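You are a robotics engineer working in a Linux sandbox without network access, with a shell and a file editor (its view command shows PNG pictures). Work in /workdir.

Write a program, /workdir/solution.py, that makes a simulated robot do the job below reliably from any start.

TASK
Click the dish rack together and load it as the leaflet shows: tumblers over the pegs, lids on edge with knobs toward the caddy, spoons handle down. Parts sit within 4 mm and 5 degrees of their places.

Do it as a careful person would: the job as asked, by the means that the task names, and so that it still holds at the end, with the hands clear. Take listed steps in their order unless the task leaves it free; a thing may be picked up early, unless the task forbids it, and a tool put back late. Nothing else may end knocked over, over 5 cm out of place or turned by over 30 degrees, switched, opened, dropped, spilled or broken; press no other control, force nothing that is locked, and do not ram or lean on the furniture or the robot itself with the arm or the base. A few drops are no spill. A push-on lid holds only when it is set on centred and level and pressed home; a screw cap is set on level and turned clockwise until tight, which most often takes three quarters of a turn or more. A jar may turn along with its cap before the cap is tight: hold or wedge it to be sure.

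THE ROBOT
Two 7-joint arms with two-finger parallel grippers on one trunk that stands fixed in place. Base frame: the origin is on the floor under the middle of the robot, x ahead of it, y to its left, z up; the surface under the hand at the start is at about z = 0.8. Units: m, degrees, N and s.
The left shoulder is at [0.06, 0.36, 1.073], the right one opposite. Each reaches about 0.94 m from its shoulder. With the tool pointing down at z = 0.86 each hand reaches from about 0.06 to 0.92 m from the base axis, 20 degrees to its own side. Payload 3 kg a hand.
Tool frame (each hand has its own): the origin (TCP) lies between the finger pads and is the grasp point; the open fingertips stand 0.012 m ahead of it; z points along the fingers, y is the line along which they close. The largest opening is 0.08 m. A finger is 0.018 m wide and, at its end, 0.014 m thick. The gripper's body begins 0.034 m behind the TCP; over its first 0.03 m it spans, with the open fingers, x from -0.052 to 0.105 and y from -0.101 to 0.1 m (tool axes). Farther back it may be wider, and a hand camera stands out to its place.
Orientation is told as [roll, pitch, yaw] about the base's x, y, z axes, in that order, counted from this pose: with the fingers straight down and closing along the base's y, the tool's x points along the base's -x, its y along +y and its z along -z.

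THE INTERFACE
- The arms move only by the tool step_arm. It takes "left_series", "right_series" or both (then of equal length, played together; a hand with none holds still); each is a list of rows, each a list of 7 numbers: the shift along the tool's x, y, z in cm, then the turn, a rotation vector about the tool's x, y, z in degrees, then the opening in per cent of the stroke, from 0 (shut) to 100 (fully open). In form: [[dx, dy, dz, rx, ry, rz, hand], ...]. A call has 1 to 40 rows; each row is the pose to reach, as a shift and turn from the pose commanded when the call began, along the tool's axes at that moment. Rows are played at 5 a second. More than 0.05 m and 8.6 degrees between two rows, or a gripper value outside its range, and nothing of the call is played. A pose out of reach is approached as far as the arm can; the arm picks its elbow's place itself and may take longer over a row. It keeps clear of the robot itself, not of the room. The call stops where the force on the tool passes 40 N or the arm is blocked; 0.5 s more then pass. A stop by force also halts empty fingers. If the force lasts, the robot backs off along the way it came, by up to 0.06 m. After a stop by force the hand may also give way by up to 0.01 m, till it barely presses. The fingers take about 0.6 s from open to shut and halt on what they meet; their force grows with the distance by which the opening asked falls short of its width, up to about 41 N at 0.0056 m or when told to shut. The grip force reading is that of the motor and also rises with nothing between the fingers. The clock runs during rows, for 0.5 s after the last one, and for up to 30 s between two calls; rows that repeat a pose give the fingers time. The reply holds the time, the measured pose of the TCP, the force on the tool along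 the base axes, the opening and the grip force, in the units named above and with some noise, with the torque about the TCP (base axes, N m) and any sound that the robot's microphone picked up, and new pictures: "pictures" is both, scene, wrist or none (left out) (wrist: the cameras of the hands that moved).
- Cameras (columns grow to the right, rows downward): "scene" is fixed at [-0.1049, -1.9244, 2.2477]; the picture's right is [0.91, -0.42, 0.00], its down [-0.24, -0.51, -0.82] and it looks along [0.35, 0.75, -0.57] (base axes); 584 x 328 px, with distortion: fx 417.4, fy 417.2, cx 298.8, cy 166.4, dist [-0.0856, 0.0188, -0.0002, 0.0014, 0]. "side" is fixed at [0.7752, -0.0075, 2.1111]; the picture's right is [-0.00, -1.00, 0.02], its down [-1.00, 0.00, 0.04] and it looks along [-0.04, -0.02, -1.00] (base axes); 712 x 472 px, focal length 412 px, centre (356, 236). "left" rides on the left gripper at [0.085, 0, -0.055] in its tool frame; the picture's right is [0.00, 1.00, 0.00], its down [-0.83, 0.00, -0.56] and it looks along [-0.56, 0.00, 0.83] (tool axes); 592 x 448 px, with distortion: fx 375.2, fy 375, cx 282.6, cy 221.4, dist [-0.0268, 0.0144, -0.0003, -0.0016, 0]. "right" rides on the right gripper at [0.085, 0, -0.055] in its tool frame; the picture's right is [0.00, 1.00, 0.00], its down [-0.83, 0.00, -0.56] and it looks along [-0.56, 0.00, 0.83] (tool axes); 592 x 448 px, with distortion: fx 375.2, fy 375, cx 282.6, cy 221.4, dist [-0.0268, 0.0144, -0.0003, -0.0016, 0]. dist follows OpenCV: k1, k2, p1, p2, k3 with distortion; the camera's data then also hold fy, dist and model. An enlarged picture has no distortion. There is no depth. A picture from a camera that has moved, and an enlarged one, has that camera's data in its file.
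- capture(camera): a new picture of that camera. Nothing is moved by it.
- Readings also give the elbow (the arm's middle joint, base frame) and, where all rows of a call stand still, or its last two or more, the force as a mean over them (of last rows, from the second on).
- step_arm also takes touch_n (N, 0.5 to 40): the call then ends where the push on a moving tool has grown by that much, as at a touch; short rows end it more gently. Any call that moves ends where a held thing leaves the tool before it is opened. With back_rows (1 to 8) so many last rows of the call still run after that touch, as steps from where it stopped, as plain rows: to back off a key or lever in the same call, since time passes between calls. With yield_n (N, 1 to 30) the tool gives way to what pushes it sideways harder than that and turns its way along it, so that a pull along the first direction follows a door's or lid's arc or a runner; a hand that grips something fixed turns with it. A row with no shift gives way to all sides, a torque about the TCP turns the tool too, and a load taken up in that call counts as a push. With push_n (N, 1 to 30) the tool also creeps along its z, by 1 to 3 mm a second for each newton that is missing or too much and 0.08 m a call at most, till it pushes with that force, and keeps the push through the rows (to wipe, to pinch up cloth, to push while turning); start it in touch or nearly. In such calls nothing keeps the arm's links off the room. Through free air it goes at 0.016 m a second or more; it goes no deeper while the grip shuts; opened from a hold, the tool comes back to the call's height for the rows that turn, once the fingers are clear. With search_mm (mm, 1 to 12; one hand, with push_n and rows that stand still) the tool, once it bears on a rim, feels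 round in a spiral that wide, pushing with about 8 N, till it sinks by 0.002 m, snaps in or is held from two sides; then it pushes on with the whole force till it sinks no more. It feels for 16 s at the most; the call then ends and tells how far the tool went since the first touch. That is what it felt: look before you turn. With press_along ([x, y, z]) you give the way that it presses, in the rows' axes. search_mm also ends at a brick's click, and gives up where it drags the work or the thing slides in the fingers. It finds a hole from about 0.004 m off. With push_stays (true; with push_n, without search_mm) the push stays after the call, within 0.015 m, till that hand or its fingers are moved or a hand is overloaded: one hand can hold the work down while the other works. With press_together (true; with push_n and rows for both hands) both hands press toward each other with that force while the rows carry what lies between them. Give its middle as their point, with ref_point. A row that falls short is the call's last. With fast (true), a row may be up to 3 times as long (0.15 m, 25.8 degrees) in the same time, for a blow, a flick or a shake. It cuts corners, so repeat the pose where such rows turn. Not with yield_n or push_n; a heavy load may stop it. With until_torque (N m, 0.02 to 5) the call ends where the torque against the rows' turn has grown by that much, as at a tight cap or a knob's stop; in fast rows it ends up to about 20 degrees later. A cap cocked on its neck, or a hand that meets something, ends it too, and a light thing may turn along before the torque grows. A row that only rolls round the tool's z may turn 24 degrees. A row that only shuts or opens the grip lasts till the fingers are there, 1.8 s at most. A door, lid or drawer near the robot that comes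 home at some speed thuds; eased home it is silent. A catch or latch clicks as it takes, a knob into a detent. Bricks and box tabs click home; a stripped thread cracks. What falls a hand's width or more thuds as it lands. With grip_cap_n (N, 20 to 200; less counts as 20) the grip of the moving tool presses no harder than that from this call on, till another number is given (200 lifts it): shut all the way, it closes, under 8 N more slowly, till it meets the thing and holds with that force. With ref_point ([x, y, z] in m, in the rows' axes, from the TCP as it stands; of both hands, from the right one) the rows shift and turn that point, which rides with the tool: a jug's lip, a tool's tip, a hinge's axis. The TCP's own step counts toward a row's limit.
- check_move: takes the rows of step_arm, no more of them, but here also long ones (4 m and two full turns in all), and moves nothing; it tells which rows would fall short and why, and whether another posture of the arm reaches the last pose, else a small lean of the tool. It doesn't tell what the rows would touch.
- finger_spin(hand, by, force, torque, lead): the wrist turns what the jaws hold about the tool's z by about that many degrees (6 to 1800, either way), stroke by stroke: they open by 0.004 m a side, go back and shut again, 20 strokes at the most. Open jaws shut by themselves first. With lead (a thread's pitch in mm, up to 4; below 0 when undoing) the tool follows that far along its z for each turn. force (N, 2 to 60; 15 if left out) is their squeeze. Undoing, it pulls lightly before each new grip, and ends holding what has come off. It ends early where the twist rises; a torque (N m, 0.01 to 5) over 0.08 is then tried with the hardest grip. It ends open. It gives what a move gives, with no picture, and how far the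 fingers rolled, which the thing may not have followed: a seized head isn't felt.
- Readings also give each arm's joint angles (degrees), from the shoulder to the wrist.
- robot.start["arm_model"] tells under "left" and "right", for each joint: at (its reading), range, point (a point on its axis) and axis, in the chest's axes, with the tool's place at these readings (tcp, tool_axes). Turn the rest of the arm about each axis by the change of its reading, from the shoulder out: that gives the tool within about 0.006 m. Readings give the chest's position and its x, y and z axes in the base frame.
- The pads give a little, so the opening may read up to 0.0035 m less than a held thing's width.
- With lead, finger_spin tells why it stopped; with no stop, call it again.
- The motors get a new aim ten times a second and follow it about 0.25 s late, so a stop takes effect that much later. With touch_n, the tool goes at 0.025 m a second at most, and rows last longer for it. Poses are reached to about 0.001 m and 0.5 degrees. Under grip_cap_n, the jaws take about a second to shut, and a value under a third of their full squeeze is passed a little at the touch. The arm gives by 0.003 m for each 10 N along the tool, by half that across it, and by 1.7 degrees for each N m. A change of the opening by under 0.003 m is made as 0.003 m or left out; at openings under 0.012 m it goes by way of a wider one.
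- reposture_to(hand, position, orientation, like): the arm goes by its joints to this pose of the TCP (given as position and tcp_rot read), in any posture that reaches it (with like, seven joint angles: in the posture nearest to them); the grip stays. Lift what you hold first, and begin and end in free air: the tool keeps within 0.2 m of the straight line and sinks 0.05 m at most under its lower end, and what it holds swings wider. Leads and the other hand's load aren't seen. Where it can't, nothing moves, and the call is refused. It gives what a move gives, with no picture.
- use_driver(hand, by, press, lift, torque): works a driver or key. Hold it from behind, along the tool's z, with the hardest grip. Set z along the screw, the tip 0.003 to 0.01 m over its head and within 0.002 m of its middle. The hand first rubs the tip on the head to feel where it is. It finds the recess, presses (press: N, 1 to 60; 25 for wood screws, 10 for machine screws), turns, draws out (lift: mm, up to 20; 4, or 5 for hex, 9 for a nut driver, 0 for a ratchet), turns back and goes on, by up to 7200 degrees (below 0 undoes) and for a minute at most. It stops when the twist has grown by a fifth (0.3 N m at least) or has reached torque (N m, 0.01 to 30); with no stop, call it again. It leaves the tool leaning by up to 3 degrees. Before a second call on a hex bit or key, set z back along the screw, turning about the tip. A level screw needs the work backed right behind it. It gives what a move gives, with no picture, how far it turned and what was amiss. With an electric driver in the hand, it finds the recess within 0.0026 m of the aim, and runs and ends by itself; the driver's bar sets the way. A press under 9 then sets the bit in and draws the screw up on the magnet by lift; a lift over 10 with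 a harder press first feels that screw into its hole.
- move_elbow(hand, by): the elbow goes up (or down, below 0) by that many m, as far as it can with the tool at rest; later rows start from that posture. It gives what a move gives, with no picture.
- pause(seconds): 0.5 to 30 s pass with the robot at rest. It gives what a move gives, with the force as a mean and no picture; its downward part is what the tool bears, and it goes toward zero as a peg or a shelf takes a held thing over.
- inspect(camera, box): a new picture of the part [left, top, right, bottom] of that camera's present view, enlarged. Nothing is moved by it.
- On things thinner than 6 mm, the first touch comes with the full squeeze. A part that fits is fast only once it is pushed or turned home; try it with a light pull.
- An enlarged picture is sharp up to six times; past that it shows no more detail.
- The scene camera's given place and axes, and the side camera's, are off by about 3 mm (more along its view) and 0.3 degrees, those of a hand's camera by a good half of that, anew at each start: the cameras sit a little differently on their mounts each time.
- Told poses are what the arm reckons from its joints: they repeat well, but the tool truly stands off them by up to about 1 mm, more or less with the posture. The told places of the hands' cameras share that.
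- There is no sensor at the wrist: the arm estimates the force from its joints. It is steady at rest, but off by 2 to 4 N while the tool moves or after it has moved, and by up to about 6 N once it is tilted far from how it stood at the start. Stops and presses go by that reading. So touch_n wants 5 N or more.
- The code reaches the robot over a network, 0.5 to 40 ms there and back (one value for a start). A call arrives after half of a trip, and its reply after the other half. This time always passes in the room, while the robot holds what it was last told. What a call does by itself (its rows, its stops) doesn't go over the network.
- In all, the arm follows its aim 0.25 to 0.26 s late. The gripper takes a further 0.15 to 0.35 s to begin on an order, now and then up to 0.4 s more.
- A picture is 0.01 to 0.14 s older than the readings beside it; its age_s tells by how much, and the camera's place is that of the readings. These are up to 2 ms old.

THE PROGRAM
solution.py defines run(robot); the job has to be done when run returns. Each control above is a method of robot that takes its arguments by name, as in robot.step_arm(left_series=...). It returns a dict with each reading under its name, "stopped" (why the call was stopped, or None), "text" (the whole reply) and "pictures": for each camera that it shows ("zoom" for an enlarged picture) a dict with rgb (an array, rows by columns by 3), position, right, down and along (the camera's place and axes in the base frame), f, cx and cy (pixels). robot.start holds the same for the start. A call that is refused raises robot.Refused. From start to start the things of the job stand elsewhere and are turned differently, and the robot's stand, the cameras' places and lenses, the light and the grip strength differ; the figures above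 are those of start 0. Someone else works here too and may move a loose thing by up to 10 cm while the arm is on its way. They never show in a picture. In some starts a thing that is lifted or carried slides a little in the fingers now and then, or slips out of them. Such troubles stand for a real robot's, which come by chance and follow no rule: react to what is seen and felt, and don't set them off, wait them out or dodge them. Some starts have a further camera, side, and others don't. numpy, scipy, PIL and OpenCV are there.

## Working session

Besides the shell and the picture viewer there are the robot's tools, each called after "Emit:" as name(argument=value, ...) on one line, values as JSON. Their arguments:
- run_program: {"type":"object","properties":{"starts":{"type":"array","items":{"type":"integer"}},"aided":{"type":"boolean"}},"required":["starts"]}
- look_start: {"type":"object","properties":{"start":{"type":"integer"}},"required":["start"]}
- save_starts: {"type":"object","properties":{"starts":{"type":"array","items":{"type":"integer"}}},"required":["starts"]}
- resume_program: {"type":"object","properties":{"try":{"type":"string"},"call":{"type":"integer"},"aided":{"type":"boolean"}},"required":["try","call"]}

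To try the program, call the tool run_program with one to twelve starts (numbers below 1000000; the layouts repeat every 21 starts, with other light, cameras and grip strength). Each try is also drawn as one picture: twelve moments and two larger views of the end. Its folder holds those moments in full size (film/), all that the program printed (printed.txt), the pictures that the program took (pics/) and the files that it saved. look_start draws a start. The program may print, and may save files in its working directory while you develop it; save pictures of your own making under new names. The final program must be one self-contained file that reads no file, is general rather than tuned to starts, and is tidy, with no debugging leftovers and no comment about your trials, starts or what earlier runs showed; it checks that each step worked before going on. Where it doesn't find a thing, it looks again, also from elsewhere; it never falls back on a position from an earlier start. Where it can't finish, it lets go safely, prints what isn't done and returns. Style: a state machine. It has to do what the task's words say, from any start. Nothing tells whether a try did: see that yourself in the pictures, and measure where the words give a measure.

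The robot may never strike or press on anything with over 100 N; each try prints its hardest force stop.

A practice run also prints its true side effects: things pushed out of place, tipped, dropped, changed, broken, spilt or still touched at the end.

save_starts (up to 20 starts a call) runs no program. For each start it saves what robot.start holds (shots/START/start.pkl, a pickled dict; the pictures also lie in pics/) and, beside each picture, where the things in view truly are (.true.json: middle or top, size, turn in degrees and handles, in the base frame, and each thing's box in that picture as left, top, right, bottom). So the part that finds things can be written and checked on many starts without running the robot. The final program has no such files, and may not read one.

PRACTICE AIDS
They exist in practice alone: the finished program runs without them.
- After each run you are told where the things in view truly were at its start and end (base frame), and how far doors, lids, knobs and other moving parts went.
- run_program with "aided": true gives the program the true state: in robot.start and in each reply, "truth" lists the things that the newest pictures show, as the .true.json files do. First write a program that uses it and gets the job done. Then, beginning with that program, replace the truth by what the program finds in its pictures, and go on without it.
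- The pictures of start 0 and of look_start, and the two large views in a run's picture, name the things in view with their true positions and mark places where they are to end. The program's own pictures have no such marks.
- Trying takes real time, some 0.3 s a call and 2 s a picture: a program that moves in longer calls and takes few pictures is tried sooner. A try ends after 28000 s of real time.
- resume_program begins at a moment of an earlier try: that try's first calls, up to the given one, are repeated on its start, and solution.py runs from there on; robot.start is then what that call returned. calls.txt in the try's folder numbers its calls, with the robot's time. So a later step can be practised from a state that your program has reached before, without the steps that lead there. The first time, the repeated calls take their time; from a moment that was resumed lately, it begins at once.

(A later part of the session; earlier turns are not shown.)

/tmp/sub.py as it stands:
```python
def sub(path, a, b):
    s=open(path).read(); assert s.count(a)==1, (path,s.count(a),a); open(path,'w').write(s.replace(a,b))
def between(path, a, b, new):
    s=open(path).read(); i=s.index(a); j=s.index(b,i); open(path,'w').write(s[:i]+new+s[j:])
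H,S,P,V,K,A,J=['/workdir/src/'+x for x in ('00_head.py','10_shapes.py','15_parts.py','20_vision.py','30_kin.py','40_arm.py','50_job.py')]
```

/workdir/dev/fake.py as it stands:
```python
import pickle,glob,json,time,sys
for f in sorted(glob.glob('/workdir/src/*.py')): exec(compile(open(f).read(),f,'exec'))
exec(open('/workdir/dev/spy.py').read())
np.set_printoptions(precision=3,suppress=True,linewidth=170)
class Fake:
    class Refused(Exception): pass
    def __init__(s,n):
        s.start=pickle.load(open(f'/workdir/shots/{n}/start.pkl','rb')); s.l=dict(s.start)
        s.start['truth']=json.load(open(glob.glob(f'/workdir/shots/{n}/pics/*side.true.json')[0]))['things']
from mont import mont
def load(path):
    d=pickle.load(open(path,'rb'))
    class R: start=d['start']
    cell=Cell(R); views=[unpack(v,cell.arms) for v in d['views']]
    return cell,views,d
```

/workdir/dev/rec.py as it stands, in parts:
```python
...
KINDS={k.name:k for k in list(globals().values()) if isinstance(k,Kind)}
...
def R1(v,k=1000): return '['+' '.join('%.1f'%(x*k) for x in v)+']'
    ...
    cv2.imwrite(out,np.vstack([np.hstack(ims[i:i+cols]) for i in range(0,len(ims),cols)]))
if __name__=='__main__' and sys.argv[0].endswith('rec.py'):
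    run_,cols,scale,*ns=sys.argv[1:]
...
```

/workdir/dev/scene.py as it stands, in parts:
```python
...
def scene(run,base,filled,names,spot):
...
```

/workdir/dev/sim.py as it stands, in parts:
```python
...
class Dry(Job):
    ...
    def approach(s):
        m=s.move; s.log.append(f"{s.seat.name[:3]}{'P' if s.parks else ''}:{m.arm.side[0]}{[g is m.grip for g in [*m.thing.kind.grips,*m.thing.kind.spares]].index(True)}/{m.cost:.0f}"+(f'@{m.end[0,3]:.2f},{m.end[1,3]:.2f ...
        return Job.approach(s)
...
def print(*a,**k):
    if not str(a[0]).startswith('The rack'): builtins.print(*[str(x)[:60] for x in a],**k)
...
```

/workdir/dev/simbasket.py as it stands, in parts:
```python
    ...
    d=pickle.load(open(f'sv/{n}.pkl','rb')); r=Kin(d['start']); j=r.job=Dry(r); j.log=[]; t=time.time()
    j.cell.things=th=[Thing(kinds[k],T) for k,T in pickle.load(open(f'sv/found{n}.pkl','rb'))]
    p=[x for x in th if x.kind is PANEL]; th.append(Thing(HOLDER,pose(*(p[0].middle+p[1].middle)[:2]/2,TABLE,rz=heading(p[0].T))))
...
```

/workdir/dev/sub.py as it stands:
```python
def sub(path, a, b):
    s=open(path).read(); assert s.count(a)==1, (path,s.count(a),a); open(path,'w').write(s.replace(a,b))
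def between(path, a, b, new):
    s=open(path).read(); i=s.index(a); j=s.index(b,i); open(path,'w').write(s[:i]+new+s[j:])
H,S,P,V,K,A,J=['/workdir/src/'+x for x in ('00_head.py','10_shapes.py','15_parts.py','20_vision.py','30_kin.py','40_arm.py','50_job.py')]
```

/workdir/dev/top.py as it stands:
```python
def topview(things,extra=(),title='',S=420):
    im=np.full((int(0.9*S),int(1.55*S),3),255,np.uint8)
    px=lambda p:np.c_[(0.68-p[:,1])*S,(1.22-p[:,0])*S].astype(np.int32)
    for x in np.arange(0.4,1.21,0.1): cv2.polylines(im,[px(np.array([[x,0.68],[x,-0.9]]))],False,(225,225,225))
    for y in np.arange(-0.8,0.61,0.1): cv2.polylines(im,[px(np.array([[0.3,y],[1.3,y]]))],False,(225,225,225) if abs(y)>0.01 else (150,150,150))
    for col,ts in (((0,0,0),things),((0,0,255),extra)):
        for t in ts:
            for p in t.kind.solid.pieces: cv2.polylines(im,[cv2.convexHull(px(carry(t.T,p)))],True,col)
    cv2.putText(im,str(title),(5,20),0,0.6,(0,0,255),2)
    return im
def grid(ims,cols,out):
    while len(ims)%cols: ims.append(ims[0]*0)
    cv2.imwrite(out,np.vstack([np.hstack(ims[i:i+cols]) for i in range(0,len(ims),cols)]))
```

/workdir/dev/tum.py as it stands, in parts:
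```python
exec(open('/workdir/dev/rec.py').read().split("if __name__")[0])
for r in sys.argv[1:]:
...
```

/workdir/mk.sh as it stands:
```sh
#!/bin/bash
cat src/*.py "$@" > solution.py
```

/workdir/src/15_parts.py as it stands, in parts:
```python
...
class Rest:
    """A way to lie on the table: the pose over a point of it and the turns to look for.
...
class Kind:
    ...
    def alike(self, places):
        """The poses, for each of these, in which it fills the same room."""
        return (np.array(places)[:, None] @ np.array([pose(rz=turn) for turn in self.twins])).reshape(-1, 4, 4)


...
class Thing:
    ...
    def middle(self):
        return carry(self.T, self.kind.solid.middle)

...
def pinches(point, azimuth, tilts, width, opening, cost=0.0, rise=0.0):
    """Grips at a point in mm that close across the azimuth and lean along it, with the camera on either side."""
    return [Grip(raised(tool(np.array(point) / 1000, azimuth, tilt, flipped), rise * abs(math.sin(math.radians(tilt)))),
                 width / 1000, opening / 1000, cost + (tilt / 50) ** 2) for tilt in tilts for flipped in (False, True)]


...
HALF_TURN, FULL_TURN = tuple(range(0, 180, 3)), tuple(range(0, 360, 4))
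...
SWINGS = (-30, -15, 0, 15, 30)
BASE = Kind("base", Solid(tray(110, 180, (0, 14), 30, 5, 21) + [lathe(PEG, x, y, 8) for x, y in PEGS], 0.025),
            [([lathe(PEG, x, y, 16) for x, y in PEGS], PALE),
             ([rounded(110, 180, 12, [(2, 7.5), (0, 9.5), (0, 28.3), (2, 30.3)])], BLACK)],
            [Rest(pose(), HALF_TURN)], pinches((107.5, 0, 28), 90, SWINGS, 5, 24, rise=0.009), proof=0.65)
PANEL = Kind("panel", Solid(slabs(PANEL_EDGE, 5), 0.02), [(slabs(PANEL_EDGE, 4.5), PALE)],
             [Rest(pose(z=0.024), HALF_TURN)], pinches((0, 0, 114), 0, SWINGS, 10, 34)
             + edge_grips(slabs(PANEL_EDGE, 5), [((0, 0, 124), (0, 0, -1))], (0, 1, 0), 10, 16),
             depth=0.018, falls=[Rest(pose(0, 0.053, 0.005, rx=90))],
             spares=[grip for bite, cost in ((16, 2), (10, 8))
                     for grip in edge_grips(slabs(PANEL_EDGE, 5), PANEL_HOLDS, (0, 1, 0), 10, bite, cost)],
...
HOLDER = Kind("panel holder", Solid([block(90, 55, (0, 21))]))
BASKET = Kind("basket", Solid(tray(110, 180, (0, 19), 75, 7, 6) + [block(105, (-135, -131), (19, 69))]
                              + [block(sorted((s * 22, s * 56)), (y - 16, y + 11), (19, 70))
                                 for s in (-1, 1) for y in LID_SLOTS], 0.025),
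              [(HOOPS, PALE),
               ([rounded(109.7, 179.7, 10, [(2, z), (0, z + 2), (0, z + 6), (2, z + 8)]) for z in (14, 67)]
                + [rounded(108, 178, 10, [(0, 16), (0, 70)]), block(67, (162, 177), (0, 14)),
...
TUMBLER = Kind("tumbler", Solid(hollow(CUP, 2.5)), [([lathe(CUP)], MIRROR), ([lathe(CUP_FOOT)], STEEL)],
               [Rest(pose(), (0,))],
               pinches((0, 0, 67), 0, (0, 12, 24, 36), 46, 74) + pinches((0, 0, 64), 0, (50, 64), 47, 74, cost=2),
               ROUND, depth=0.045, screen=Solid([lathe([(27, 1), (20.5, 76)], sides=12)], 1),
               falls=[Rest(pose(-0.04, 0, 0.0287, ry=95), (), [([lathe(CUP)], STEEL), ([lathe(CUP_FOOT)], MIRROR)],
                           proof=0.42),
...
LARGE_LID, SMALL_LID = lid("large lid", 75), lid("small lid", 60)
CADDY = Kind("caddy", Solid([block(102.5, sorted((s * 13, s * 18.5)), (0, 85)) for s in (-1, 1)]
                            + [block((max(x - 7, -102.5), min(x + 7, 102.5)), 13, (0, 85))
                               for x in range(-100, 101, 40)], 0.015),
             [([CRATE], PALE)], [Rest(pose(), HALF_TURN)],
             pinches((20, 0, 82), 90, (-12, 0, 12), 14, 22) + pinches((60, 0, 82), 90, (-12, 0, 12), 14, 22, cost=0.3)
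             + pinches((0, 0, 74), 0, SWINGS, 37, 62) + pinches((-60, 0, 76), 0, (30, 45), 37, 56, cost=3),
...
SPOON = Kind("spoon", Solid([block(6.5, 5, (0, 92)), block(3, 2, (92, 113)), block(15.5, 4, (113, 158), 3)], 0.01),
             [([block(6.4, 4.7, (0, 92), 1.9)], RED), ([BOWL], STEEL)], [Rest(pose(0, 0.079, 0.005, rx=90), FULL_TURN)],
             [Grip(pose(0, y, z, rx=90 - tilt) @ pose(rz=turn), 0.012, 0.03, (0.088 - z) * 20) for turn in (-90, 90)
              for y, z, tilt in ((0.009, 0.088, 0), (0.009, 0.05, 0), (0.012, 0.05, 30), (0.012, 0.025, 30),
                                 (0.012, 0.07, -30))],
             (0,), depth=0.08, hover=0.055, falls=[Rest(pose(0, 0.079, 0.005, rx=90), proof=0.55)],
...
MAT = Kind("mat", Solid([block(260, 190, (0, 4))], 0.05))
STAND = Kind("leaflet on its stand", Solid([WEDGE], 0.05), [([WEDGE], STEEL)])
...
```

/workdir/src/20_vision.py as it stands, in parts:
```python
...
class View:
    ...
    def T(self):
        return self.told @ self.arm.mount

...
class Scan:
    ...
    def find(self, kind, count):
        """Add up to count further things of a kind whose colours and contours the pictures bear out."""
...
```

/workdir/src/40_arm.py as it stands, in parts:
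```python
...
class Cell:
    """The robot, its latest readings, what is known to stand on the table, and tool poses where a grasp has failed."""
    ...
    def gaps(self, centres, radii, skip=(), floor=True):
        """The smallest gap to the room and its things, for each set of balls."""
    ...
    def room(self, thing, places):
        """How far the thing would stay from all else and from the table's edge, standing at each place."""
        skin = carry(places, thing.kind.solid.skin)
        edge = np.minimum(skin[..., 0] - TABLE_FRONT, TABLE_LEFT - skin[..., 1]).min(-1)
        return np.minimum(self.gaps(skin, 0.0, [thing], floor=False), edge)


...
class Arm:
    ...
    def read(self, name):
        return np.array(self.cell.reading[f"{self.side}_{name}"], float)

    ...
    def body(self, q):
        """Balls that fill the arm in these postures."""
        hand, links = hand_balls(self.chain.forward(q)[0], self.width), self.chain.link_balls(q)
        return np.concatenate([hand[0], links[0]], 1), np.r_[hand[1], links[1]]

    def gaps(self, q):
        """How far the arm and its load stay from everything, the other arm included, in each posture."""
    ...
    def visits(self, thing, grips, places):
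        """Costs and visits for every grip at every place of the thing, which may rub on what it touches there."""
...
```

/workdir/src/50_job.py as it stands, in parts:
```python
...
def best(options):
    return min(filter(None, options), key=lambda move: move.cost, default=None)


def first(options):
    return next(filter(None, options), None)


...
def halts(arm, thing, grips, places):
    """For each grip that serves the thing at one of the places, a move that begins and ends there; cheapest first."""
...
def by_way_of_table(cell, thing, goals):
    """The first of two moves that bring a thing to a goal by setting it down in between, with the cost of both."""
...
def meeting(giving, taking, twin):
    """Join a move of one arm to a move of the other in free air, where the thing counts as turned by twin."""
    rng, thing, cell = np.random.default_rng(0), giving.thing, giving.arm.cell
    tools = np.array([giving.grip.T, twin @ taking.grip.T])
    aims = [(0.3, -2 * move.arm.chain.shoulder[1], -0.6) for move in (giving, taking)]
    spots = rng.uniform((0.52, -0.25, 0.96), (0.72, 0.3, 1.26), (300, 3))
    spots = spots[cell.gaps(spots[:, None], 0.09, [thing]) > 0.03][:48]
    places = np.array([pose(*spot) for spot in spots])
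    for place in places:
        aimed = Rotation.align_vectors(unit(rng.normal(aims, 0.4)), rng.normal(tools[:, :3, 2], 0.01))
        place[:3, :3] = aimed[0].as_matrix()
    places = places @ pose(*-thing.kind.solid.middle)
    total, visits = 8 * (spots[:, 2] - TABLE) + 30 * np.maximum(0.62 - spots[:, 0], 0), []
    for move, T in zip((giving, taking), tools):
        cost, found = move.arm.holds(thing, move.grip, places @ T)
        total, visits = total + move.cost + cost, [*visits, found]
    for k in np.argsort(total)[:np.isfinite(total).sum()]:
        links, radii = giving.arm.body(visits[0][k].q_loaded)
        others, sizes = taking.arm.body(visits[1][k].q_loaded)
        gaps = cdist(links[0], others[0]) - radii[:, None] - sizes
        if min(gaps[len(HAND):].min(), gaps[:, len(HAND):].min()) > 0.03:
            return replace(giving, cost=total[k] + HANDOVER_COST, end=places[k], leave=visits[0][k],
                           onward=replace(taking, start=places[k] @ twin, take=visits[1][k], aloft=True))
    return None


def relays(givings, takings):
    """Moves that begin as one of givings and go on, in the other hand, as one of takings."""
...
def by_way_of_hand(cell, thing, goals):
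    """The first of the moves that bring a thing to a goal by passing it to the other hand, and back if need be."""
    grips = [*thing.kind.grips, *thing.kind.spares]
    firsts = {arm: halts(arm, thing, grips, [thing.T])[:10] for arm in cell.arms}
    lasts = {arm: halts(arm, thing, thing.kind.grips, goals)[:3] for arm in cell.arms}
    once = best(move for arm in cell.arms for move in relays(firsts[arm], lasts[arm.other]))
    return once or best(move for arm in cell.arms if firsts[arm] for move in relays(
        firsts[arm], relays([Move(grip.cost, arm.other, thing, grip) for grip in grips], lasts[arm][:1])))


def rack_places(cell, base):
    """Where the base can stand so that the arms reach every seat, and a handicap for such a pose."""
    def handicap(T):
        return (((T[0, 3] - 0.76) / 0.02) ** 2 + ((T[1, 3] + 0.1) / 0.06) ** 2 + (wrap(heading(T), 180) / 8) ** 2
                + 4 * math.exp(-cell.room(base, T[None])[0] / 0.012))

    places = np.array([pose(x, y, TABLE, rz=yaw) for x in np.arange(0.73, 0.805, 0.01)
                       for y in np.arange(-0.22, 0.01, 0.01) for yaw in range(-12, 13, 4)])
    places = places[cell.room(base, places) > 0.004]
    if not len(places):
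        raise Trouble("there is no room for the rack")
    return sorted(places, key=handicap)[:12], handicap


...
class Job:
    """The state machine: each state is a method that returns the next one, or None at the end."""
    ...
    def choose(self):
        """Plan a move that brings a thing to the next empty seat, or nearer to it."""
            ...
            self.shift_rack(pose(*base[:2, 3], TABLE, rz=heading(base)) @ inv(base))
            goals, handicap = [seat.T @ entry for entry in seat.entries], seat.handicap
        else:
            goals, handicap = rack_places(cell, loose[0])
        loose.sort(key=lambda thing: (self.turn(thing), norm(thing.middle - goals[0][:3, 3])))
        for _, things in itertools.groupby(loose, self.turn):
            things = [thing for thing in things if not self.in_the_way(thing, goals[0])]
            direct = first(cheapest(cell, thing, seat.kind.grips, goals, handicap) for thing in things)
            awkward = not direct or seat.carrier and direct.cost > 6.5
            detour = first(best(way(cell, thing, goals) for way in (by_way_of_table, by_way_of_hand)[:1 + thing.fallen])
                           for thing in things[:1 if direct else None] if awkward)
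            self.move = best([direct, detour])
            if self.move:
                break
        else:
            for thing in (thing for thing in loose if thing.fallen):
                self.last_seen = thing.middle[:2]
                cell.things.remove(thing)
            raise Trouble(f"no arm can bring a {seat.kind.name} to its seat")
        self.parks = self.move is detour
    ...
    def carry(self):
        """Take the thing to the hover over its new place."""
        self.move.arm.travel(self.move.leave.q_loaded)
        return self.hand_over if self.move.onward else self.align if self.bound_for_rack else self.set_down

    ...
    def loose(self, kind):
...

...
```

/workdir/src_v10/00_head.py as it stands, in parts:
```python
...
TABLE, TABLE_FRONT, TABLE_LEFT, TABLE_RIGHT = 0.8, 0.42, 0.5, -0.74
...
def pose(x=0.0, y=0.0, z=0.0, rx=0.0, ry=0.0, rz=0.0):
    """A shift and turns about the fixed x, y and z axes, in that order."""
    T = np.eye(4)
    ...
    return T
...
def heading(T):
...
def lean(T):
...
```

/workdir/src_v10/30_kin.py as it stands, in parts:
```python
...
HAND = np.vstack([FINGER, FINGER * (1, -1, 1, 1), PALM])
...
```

```bash
cd /workdir && sed -i 's/t.kind.solid.pieces/[h.points for h in t.kind.solid.hulls]/' dev/top.py && cat dev/top.py && cat > dev/rand.py <<'EOF'
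# rand.py a b [step]: planning only, on random layouts
exec(open('/workdir/dev/rec.py').read())
import types
def layout(seed):
    rng=np.random.default_rng(seed); n=seed%21
    th=[Thing(KINDS[k],T) for k,T in pickle.load(open(f'sv/found{n}.pkl','rb'))]
    mat=[t for t in th if t.kind is MAT][0]; dy=mat.middle[1]+0.52
    if not any(t.kind is STAND for t in th): th.append(Thing(STAND,mat.T@pose(0.29,0.34)))
    cell=Cell.__new__(Cell); U=rng.uniform
    def clear(t,m): return cell.gaps(carry(t.T,t.kind.solid.skin)[None],0.0,floor=False)[0]>m
    while True:
        cell.things=[t for t in th if t.kind in (MAT,STAND,TUMBLER,LARGE_LID,SMALL_LID)]
        def put(make,m=0.025):
            for _ in range(60):
                new=make()
                if all(clear(t,m) for t in new): cell.things+=new; return True
        def panels():
            H=pose(U(0.49,0.64),0.2+dy+U(-0.07,0.08),TABLE,rz=U(60,120)); return [Thing(HOLDER,H)]+[Thing(PANEL,H@pose(0,y,0.024)) for y in (-0.025,0.025)]
        if all([*(put(lambda:[Thing(SPOON,pose(U(0.48,0.55 if U()<0.85 else 0.6),dy+y+U(-0.02,0.02),TABLE,rz=U(78,102))@SPOON.rests[0].T)],0.008) for y in (-0.245,-0.175,-0.105,-0.035,0.035)),
            put(lambda:[Thing(BASE,pose(U(0.73,0.82),dy-0.09+U(-0.05,0.03),TABLE,rz=U(-12,17)) if U()<0.65 else pose(U(0.8,0.89),dy-0.04+U(-0.04,0.04),TABLE,rz=U(75,110)))],0.012),
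            put(panels), put(lambda:[Thing(BASKET,pose(U(0.73,0.95),0.32+dy+U(-0.06,0.05),TABLE,rz=U(-180,180)))]),
            put(lambda:[Thing(CADDY,pose(U(0.44,0.67),0.43+dy+U(-0.05,0.04),TABLE,rz=U(0,180)))])]): return cell.things
def make(seed):
    job=Job(types.SimpleNamespace(start=pickle.load(open(f'shots/{seed%21}/start.pkl','rb')),Refused=KeyError)); job.cell.things=layout(seed); job.surveys=1; return job
def play(job,quick=True):
    log=[]
    while job.seat:
        seat=job.seat
        if quick and (seat.kind is TUMBLER or 'lid' in seat.name or seat.kind is SPOON):
            seat.thing=job.loose(seat.kind)[0]; seat.thing.T=seat.T; continue
        try: nxt=job.choose()
        except Trouble as e: log.append('FAIL '+seat.name); break
        if nxt!=job.approach: log.append('FAIL giveup '+seat.name); break
        m=job.move; log.append(f"{m.thing.kind.name[:4]}{'P' if job.parks else ''}{'H' if m.onward else ''}:{m.arm.side[0]}/{m.cost:.0f}"+(f'@{m.end[0,3]:.2f},{m.end[1,3]:.2f},{heading(m.end):.0f}' if job.parks or not seat.carrier else ''))
        while m.onward and m.onward.onward: m=m.onward
        if job.parks and not m.onward: m.thing.T=m.end
        else: seat.thing=m.thing; m.thing.T=seat.T if seat.carrier else m.end@pose(rz=180*(m.end[0,0]<0))
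    return log
if __name__=='__main__' and sys.argv[0].endswith('rand.py'):
    for seed in (map(int,sys.argv[2].split(',')) if sys.argv[1]=='only' else range(*map(int,sys.argv[1:4]))):
        job=make(seed); t=time.time(); b=job.find(BASKET)[0]; c=job.find(CADDY)[0]; head='bask %.2f,%.2f,%.0f cad %.2f,%.2f,%.0f |'%(*b.middle[:2],heading(b.T),*c.middle[:2],heading(c.T))
        log=play(job,not os.environ.get('FULL')); print(seed,'%.0fs'%(time.time()-t),head,*log,flush=True)
EOF
export OMP_NUM_THREADS=1; (timeout 560 python dev/rand.py 0 120 2 > /tmp/a.txt 2>&1 &); timeout 560 python dev/rand.py 1 120 2 > /tmp/b.txt 2>&1; cat /tmp/a.txt /tmp/b.txt | wc -l; cat /tmp/a.txt /tmp/b.txt | grep -E "FAIL|Error" | sort -n | cut -c1-200
```

```text
def topview(things,extra=(),title='',S=420):
    im=np.full((int(0.9*S),int(1.55*S),3),255,np.uint8)
    px=lambda p:np.c_[(0.68-p[:,1])*S,(1.22-p[:,0])*S].astype(np.int32)
    for x in np.arange(0.4,1.21,0.1): cv2.polylines(im,[px(np.array([[x,0.68],[x,-0.9]]))],False,(225,225,225))
    for y in np.arange(-0.8,0.61,0.1): cv2.polylines(im,[px(np.array([[0.3,y],[1.3,y]]))],False,(225,225,225) if abs(y)>0.01 else (150,150,150))
    for col,ts in (((0,0,0),things),((0,0,255),extra)):
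        for t in ts:
            for p in [h.points for h in t.kind.solid.hulls]: cv2.polylines(im,[cv2.convexHull(px(carry(t.T,p)))],True,col)
    cv2.putText(im,str(title),(5,20),0,0.6,(0,0,255),2)
    return im
def grid(ims,cols,out):
    while len(ims)%cols: ims.append(ims[0]*0)
    cv2.imwrite(out,np.vstack([np.hstack(ims[i:i+cols]) for i in range(0,len(ims),cols)]))
79
13 1s bask 0.92,0.39,-84 cad 0.56,0.53,29 | base:r/7@0.79,-0.04,180 pane:l/2 FAIL end panel 2
23 129s bask 0.92,0.40,48 cad 0.54,0.48,23 | base:r/1@0.76,-0.08,180 pane:l/3 pane:r/1 bask:l/1 caddP:l/8@0.69,0.32,90 caddP:l/8@0.69,0.32,-90 caddP:l/8@0.69,0.32,-90 caddP:l/8@0.69,0.32,-90 caddP:l/8
28 1s bask 0.92,0.35,-156 cad 0.56,0.47,169 | base:r/3@0.78,-0.09,-176 pane:l/3 FAIL end panel 2
42 1s bask 0.91,0.33,-76 cad 0.44,0.48,120 | base:r/4@0.77,-0.09,180 pane:l/2 FAIL end panel 2
59 1s bask 0.94,0.29,7 cad 0.48,0.42,43 | base:r/3@0.76,-0.11,180 pane:l/3 FAIL end panel 2
60 1s bask 0.78,0.33,-152 cad 0.46,0.43,59 | FAIL base
92 1s bask 0.86,0.36,26 cad 0.55,0.48,25 | base:r/4@0.76,-0.09,180 pane:l/2 FAIL end panel 2
```

```bash
cd /workdir && cat > dev/rshow.py <<'EOF'
exec(open('/workdir/dev/rand.py').read().split("if __name__")[0]); exec(open('/workdir/dev/top.py').read())
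ims=[]
for seed in map(int,sys.argv[1:]):
    job=make(seed); before=[Thing(t.kind,t.T) for t in job.find(BASE)]; log=play(job); ims.append(topview(job.cell.things,before,f'{seed} '+log[-1],S=300))
    seat=job.seat
    if seat and seat.carrier:
        th=job.loose(seat.kind)[0]; k=seat.kind
        for a in job.cell.arms: print(seed,a.side,str(a.visits(th,k.grips,k.alike([th.T]))[0].min(1).round(0).tolist()).replace('inf','-').replace('.0','').replace(',',''),str(a.visits(th,k.grips,k.alike([seat.T@e for e in seat.entries]))[0].min(1).round(0).tolist()).replace('inf','-').replace('.0','').replace(',',''))
grid(ims,3,'v/c.png')
EOF
OMP_NUM_THREADS=1 python dev/rshow.py 13 28 42 59 92 60; cat /tmp/a.txt /tmp/b.txt | sort -n | grep -E "^23 " | cut -c150-420
```

```text
13 left [0 - 0 0 0 0 0 0 - 0 1 1] [- - - - - - - - - - - -]
13 right [- - - - - - - - - - - -] [1 - 1 0 0 0 0 1 - 1 1 1]
28 left [0 - 0 1 0 0 1 0 - 0 1 1] [- - - - - - - - - - - -]
28 right [- - - - - - - - - - - -] [1 - 1 0 0 0 0 1 - 1 1 1]
42 left [1 - 0 0 0 0 0 0 - 1 1 1] [- - - - - - - - - - - -]
42 right [- - - - - - - - - - - -] [1 - 1 0 0 0 0 1 - 1 1 1]
59 left [0 - 0 0 0 0 0 0 - 0 1 1] [- - - - - - - - - - - -]
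59 right [- - - - - - - - - - - -] [1 - 1 0 0 0 0 1 - 1 1 1]
92 left [0 - 0 0 0 0 0 0 - 0 1 1] [- - - - - - - - - - - -]
92 right [- - - - - - - - - - - -] [1 - 1 0 0 0 0 1 - 1 1 1]
l/8@0.69,0.32,-90 caddP:l/8@0.69,0.32,-90 caddP:l/8@0.69,0.32,-90 caddP:l/8@0.69,0.32,-90 caddP:l/8@0.69,0.32,-90 FAIL giveup caddy
```

View /workdir/v/c.png

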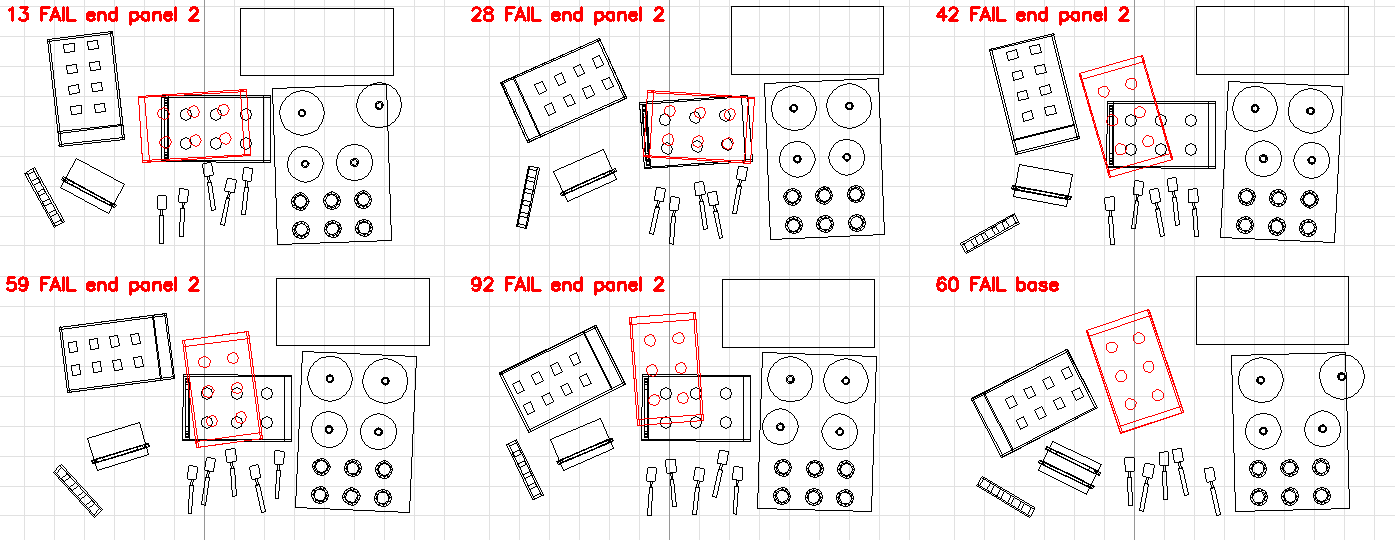

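```bash
cd /workdir && python - <<'EOF'
exec(open('/workdir/dev/sub.py').read())
sub(J,'''def rack_places(cell, base):''','''def way_round(cell, thing, goals, needed):
    """The best detour. Only a fallen thing, or one that has no other way, is passed from hand to hand."""
    parked = by_way_of_table(cell, thing, goals)
    return best([parked, by_way_of_hand(cell, thing, goals)]) if thing.fallen or needed and not parked else parked


def rack_places(cell, base):''')
between(J,'''            awkward = not direct or''','''            self.move = best([direct, detour])''','''            awkward = not direct or seat.carrier and direct.cost > 6.5 and not self.parks
            detour = first(way_round(cell, thing, goals, not direct) for thing in things[:1 if direct else None]
                           if awkward)
''')
between(J,'''        links, radii = giving.arm.body(visits[0][k].q_loaded)''','''            return replace(giving, cost=total[k]''','''        links, radii = giving.arm.body(visits[0][k].q_loaded)
        others, sizes = taking.arm.body(visits[1][k].q_loaded)
        gaps = cdist(links[0], others[0]) - radii[:, None] - sizes
        skin, arms = carry(places[k], thing.kind.solid.skin), np.vstack([links[0, len(HAND):], others[0, len(HAND):]])
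        if min(gaps[len(HAND):].min(), gaps[:, len(HAND):].min(), cdist(skin, arms).min() - radii[-1],
               cell.gaps(skin, 0.0, [thing])) > 0.03:
''')
EOF
sed -n '/^def meeting/,/^def relays/p' src/50_job.py; cat > /tmp/t315c.py <<'EOF'
exec(open('/workdir/dev/scene.py').read())
start=pickle.load(open('shots/0/start.pkl','rb'))
job=Job(types.SimpleNamespace(start=start,Refused=KeyError)); cell=job.cell
cell.things=[Thing(KINDS[k],T) for k,T in pickle.load(open('/tmp/s315.pkl','rb'))]
for s,t in zip(job.seats[:9],cell.things): s.thing=t
t=time.time(); job.choose(); m=job.move; print(time.time()-t,m.cost,m.arm.side,R1(carry(m.end,BASKET.solid.middle)),lean(m.end),heading(m.end),m.onward.arm.side,bool(m.onward.onward))
EOF
export OMP_NUM_THREADS=1; python /tmp/t315c.py;  python dev/rand.py only 13,28,42,59,92,60,23 | cut -c1-200; cat > /tmp/t60.py <<'EOF'
exec(open('/workdir/dev/rand.py').read().split("if __name__")[0])
job=make(60); b=job.find(BASE)[0]
try: job.choose()
except Trouble as e: print(e)
places = np.array([pose(x, y, TABLE, rz=yaw) for x in np.arange(0.73, 0.805, 0.01) for y in np.arange(-0.22, 0.01, 0.01) for yaw in range(-12, 13, 4)])
print(job.cell.room(b,places).max())
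EOF
python /tmp/t60.py
```

```text
def meeting(giving, taking, twin):
    """Join a move of one arm to a move of the other in free air, where the thing counts as turned by twin."""
    rng, thing, cell = np.random.default_rng(0), giving.thing, giving.arm.cell
    tools = np.array([giving.grip.T, twin @ taking.grip.T])
    aims = [(0.3, -2 * move.arm.chain.shoulder[1], -0.6) for move in (giving, taking)]
    spots = rng.uniform((0.52, -0.25, 0.96), (0.72, 0.3, 1.26), (300, 3))
    spots = spots[cell.gaps(spots[:, None], 0.09, [thing]) > 0.03][:48]
    places = np.array([pose(*spot) for spot in spots])
    for place in places:
        aimed = Rotation.align_vectors(unit(rng.normal(aims, 0.4)), rng.normal(tools[:, :3, 2], 0.01))
        place[:3, :3] = aimed[0].as_matrix()
    places = places @ pose(*-thing.kind.solid.middle)
    total, visits = 8 * (spots[:, 2] - TABLE) + 30 * np.maximum(0.62 - spots[:, 0], 0), []
    for move, T in zip((giving, taking), tools):
        cost, found = move.arm.holds(thing, move.grip, places @ T)
        total, visits = total + move.cost + cost, [*visits, found]
    for k in np.argsort(total)[:np.isfinite(total).sum()]:
        links, radii = giving.arm.body(visits[0][k].q_loaded)
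        others, sizes = taking.arm.body(visits[1][k].q_loaded)
        gaps = cdist(links[0], others[0]) - radii[:, None] - sizes
        skin, arms = carry(places[k], thing.kind.solid.skin), np.vstack([links[0, len(HAND):], others[0, len(HAND):]])
        if min(gaps[len(HAND):].min(), gaps[:, len(HAND):].min(), cdist(skin, arms).min() - radii[-1],
               cell.gaps(skin, 0.0, [thing])) > 0.03:
            return replace(giving, cost=total[k] + HANDOVER_COST, end=places[k], leave=visits[0][k],
                           onward=replace(taking, start=places[k] @ twin, take=visits[1][k], aloft=True))
    return None


def relays(givings, takings):
9.324435710906982 9.535060584115005 left [624.7 -201.1 1254.6] 26.247314722069145 44.62310386484912 right False
13 24s bask 0.92,0.39,-84 cad 0.56,0.53,29 | base:r/7@0.79,-0.04,180 pane:l/2 panePH:r/17@0.65,-0.05,-95 baskP:l/10@0.89,0.27,-90 bask:l/8 caddP:l/4@0.56,0.22,150 cadd:r/1
28 25s bask 0.92,0.35,-156 cad 0.56,0.47,169 | base:r/3@0.78,-0.09,-176 pane:l/3 panePH:r/18@0.67,-0.07,-43 baskPH:l/8@0.66,-0.07,91 caddP:l/3@0.56,0.17,120 cadd:r/2
42 17s bask 0.91,0.33,-76 cad 0.44,0.48,120 | base:r/4@0.77,-0.09,180 pane:l/2 panePH:l/9@0.66,0.23,134 baskP:l/4@0.81,0.30,0 bask:l/1 caddP:l/4@0.56,0.15,180 cadd:r/1
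59 8s bask 0.94,0.29,7 cad 0.48,0.42,43 | base:r/3@0.76,-0.11,180 pane:l/3 panePH:r/18@0.67,-0.07,-43 bask:l/1 cadd:r/6
92 16s bask 0.86,0.36,26 cad 0.55,0.48,25 | base:r/4@0.76,-0.09,180 pane:l/2 panePH:r/19@0.64,-0.04,-107 bask:l/1 caddP:l/3@0.56,0.17,-60 cadd:r/2
60 1s bask 0.78,0.33,-152 cad 0.46,0.43,59 | FAIL base
23 16s bask 0.92,0.40,48 cad 0.54,0.48,23 | base:r/1@0.76,-0.08,180 pane:l/3 pane:r/1 bask:l/1 caddP:l/8@0.69,0.32,90 cadd:l/9
no arm can bring a base to its seat
0.037917137145996094
```

```bash
cd /workdir && python - <<'EOF'
exec(open('/workdir/dev/sub.py').read())
sub(J,'''halts(arm, thing, grips, [thing.T])[:10] for arm''','''halts(arm, thing, grips, [thing.T]) for arm''')
sub(J,'''        firsts[arm], relays([Move''','''        firsts[arm][:10], relays([Move''')
EOF
cat > /tmp/t60.py <<'EOF'
exec(open('/workdir/dev/rand.py').read().split("if __name__")[0])
job=make(60); b=job.find(BASE)[0]; print(R1(b.middle),heading(b.T))
goals,h=rack_places(job.cell,b); print([R1(g[:2,3])+'%.0f'%heading(g) for g in goals])
for a in job.cell.arms: print(a.side,a.visits(b,BASE.grips,BASE.alike([b.T]))[0].T.round(1),a.visits(b,BASE.grips,BASE.alike(goals))[0].min(1).round(1))
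EOF
export OMP_NUM_THREADS=1; python /tmp/t60.py;  python dev/rand.py only 13,28,42,59,92 | cut -c1-200
```

```text
[882.2 -2.7 829.4] 108.56094916846655
['[770.0 -100.0]0', '[760.0 -90.0]0', '[760.0 -100.0]0', '[770.0 -110.0]0', '[760.0 -120.0]0', '[760.0 -110.0]0', '[760.0 -90.0]4', '[760.0 -100.0]4', '[760.0 -110.0]4', '[770.0 -100.0]4', '[760.0 -80.0]0', '[770.0 -90.0]4']
left [[inf inf inf inf inf inf inf inf inf inf]
 [inf inf inf inf inf inf inf inf inf inf]] [inf inf 0.9 inf 0.6 inf 0.7 2.6 inf inf]
right [[inf inf inf inf inf inf inf inf inf inf]
 [inf inf inf inf inf inf inf inf inf inf]] [0.7 inf 0.8 0.5 1.3 0.4 2.3 0.4 inf 0.6]
13 20s bask 0.92,0.39,-84 cad 0.56,0.53,29 | base:r/7@0.79,-0.04,180 pane:l/2 panePH:l/8@0.67,-0.02,110 baskP:l/10@0.89,0.27,-90 bask:l/8 caddP:l/4@0.56,0.22,150 cadd:r/1
28 20s bask 0.92,0.35,-156 cad 0.56,0.47,169 | base:r/3@0.78,-0.09,-176 pane:l/3 panePH:l/9@0.62,-0.15,86 baskPH:l/8@0.66,-0.07,91 caddP:l/3@0.56,0.17,120 cadd:r/2
42 17s bask 0.91,0.33,-76 cad 0.44,0.48,120 | base:r/4@0.77,-0.09,180 pane:l/2 panePH:l/8@0.60,0.27,105 baskP:l/4@0.81,0.30,0 bask:l/1 caddP:l/4@0.56,0.15,180 cadd:r/1
59 4s bask 0.94,0.29,7 cad 0.48,0.42,43 | base:r/3@0.76,-0.11,180 pane:l/3 panePH:l/8@0.72,0.21,111 bask:l/1 cadd:r/6
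92 11s bask 0.86,0.36,26 cad 0.55,0.48,25 | base:r/4@0.76,-0.09,180 pane:l/2 panePH:l/9@0.60,0.26,104 bask:l/1 caddP:l/3@0.56,0.17,-60 cadd:r/2
```

```bash
cd /workdir && python - <<'EOF'
exec(open('/workdir/dev/sub.py').read())
sub(P,'''            [Rest(pose(), HALF_TURN)], pinches((107.5, 0, 28), 90, SWINGS, 5, 24, rise=0.009), proof=0.65)''',
'''            [Rest(pose(), HALF_TURN)],
            [grip for y, tilts, cost in ((0, SWINGS, 0), (0, (-42, 42), 3), (35, (30, 42), 5), (-35, (-30, -42), 5))
             for grip in pinches((107.5, -y, 28), 90, tilts, 5, 24, cost, rise=0.009)], proof=0.65)''')
EOF
export OMP_NUM_THREADS=1; python /tmp/t60.py | tail -n 6 | sed 's/inf/-/g;s/  */ /g'; python - <<'EOF'
exec(open('/workdir/dev/rec.py').read())
for g in BASE.grips[10::2]: print(R1(g.T[:3,3]),R1(g.T[:3,2],1))
EOF
```

```text
[882.2 -2.7 829.4] 108.56094916846655
['[770.0 -100.0]0', '[760.0 -90.0]0', '[760.0 -100.0]0', '[770.0 -110.0]0', '[760.0 -120.0]0', '[760.0 -110.0]0', '[760.0 -90.0]4', '[760.0 -100.0]4', '[760.0 -110.0]4', '[770.0 -100.0]4', '[760.0 -80.0]0', '[770.0 -90.0]4']
left [[- - - - - - - - - - - - - - - - - - - - - -]
 [- - - - - - - - - - - - - - - - - - - - - -]] [- - 0.9 - 0.6 - 0.7 2.6 - - - - - - - - - - - - - -]
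right [[- - - - - - - - - - - - - - - - - - - - - -]
 [- - - - - - - - - - - - - 3.9 - 4. - 4.2 - - - -]] [0.7 - 0.8 0.5 1.3 0.4 2.3 0.4 - 0.6 2.4 - - 2.6 - 3.2 - - 3.2 - 3.3 -]
[107.5 0.0 34.0] [-0.0 -0.7 -0.7]
[107.5 0.0 34.0] [0.0 0.7 -0.7]
[107.5 -35.0 32.5] [0.0 0.5 -0.9]
[107.5 -35.0 34.0] [0.0 0.7 -0.7]
[107.5 35.0 32.5] [-0.0 -0.5 -0.9]
[107.5 35.0 34.0] [-0.0 -0.7 -0.7]
```

```bash
cd /workdir && cat > dev/e31.py <<'EOF'

# force hand-overs of standing things, and the steep grips on the base
SKIP = lambda job: [f'tumbler {k}' for k in range(1, 7)]
STOP_SEAT = 'lid 1'
BASE.grips[:] = BASE.grips[10:]
_cheapest, _table = cheapest, by_way_of_table
def cheapest(cell, thing, grips, goals, handicap=None):
    if thing.kind is BASKET or thing.kind is PANEL and goals[0][1, 3] < -0.13: return None
    return _cheapest(cell, thing, grips, goals, handicap)
def by_way_of_table(cell, thing, goals): return None if thing.kind is BASKET else _table(cell, thing, goals)
EOF
./mk.sh dev/wrap.py dev/drop.py dev/e31.py; awk 'length>120{print FILENAME": "FNR}' src/*.py; export OMP_NUM_THREADS=1; FULL=1 nohup python dev/rand.py 200 300 1 > /tmp/full1.txt 2>&1 &
```

```text
(no output)
```

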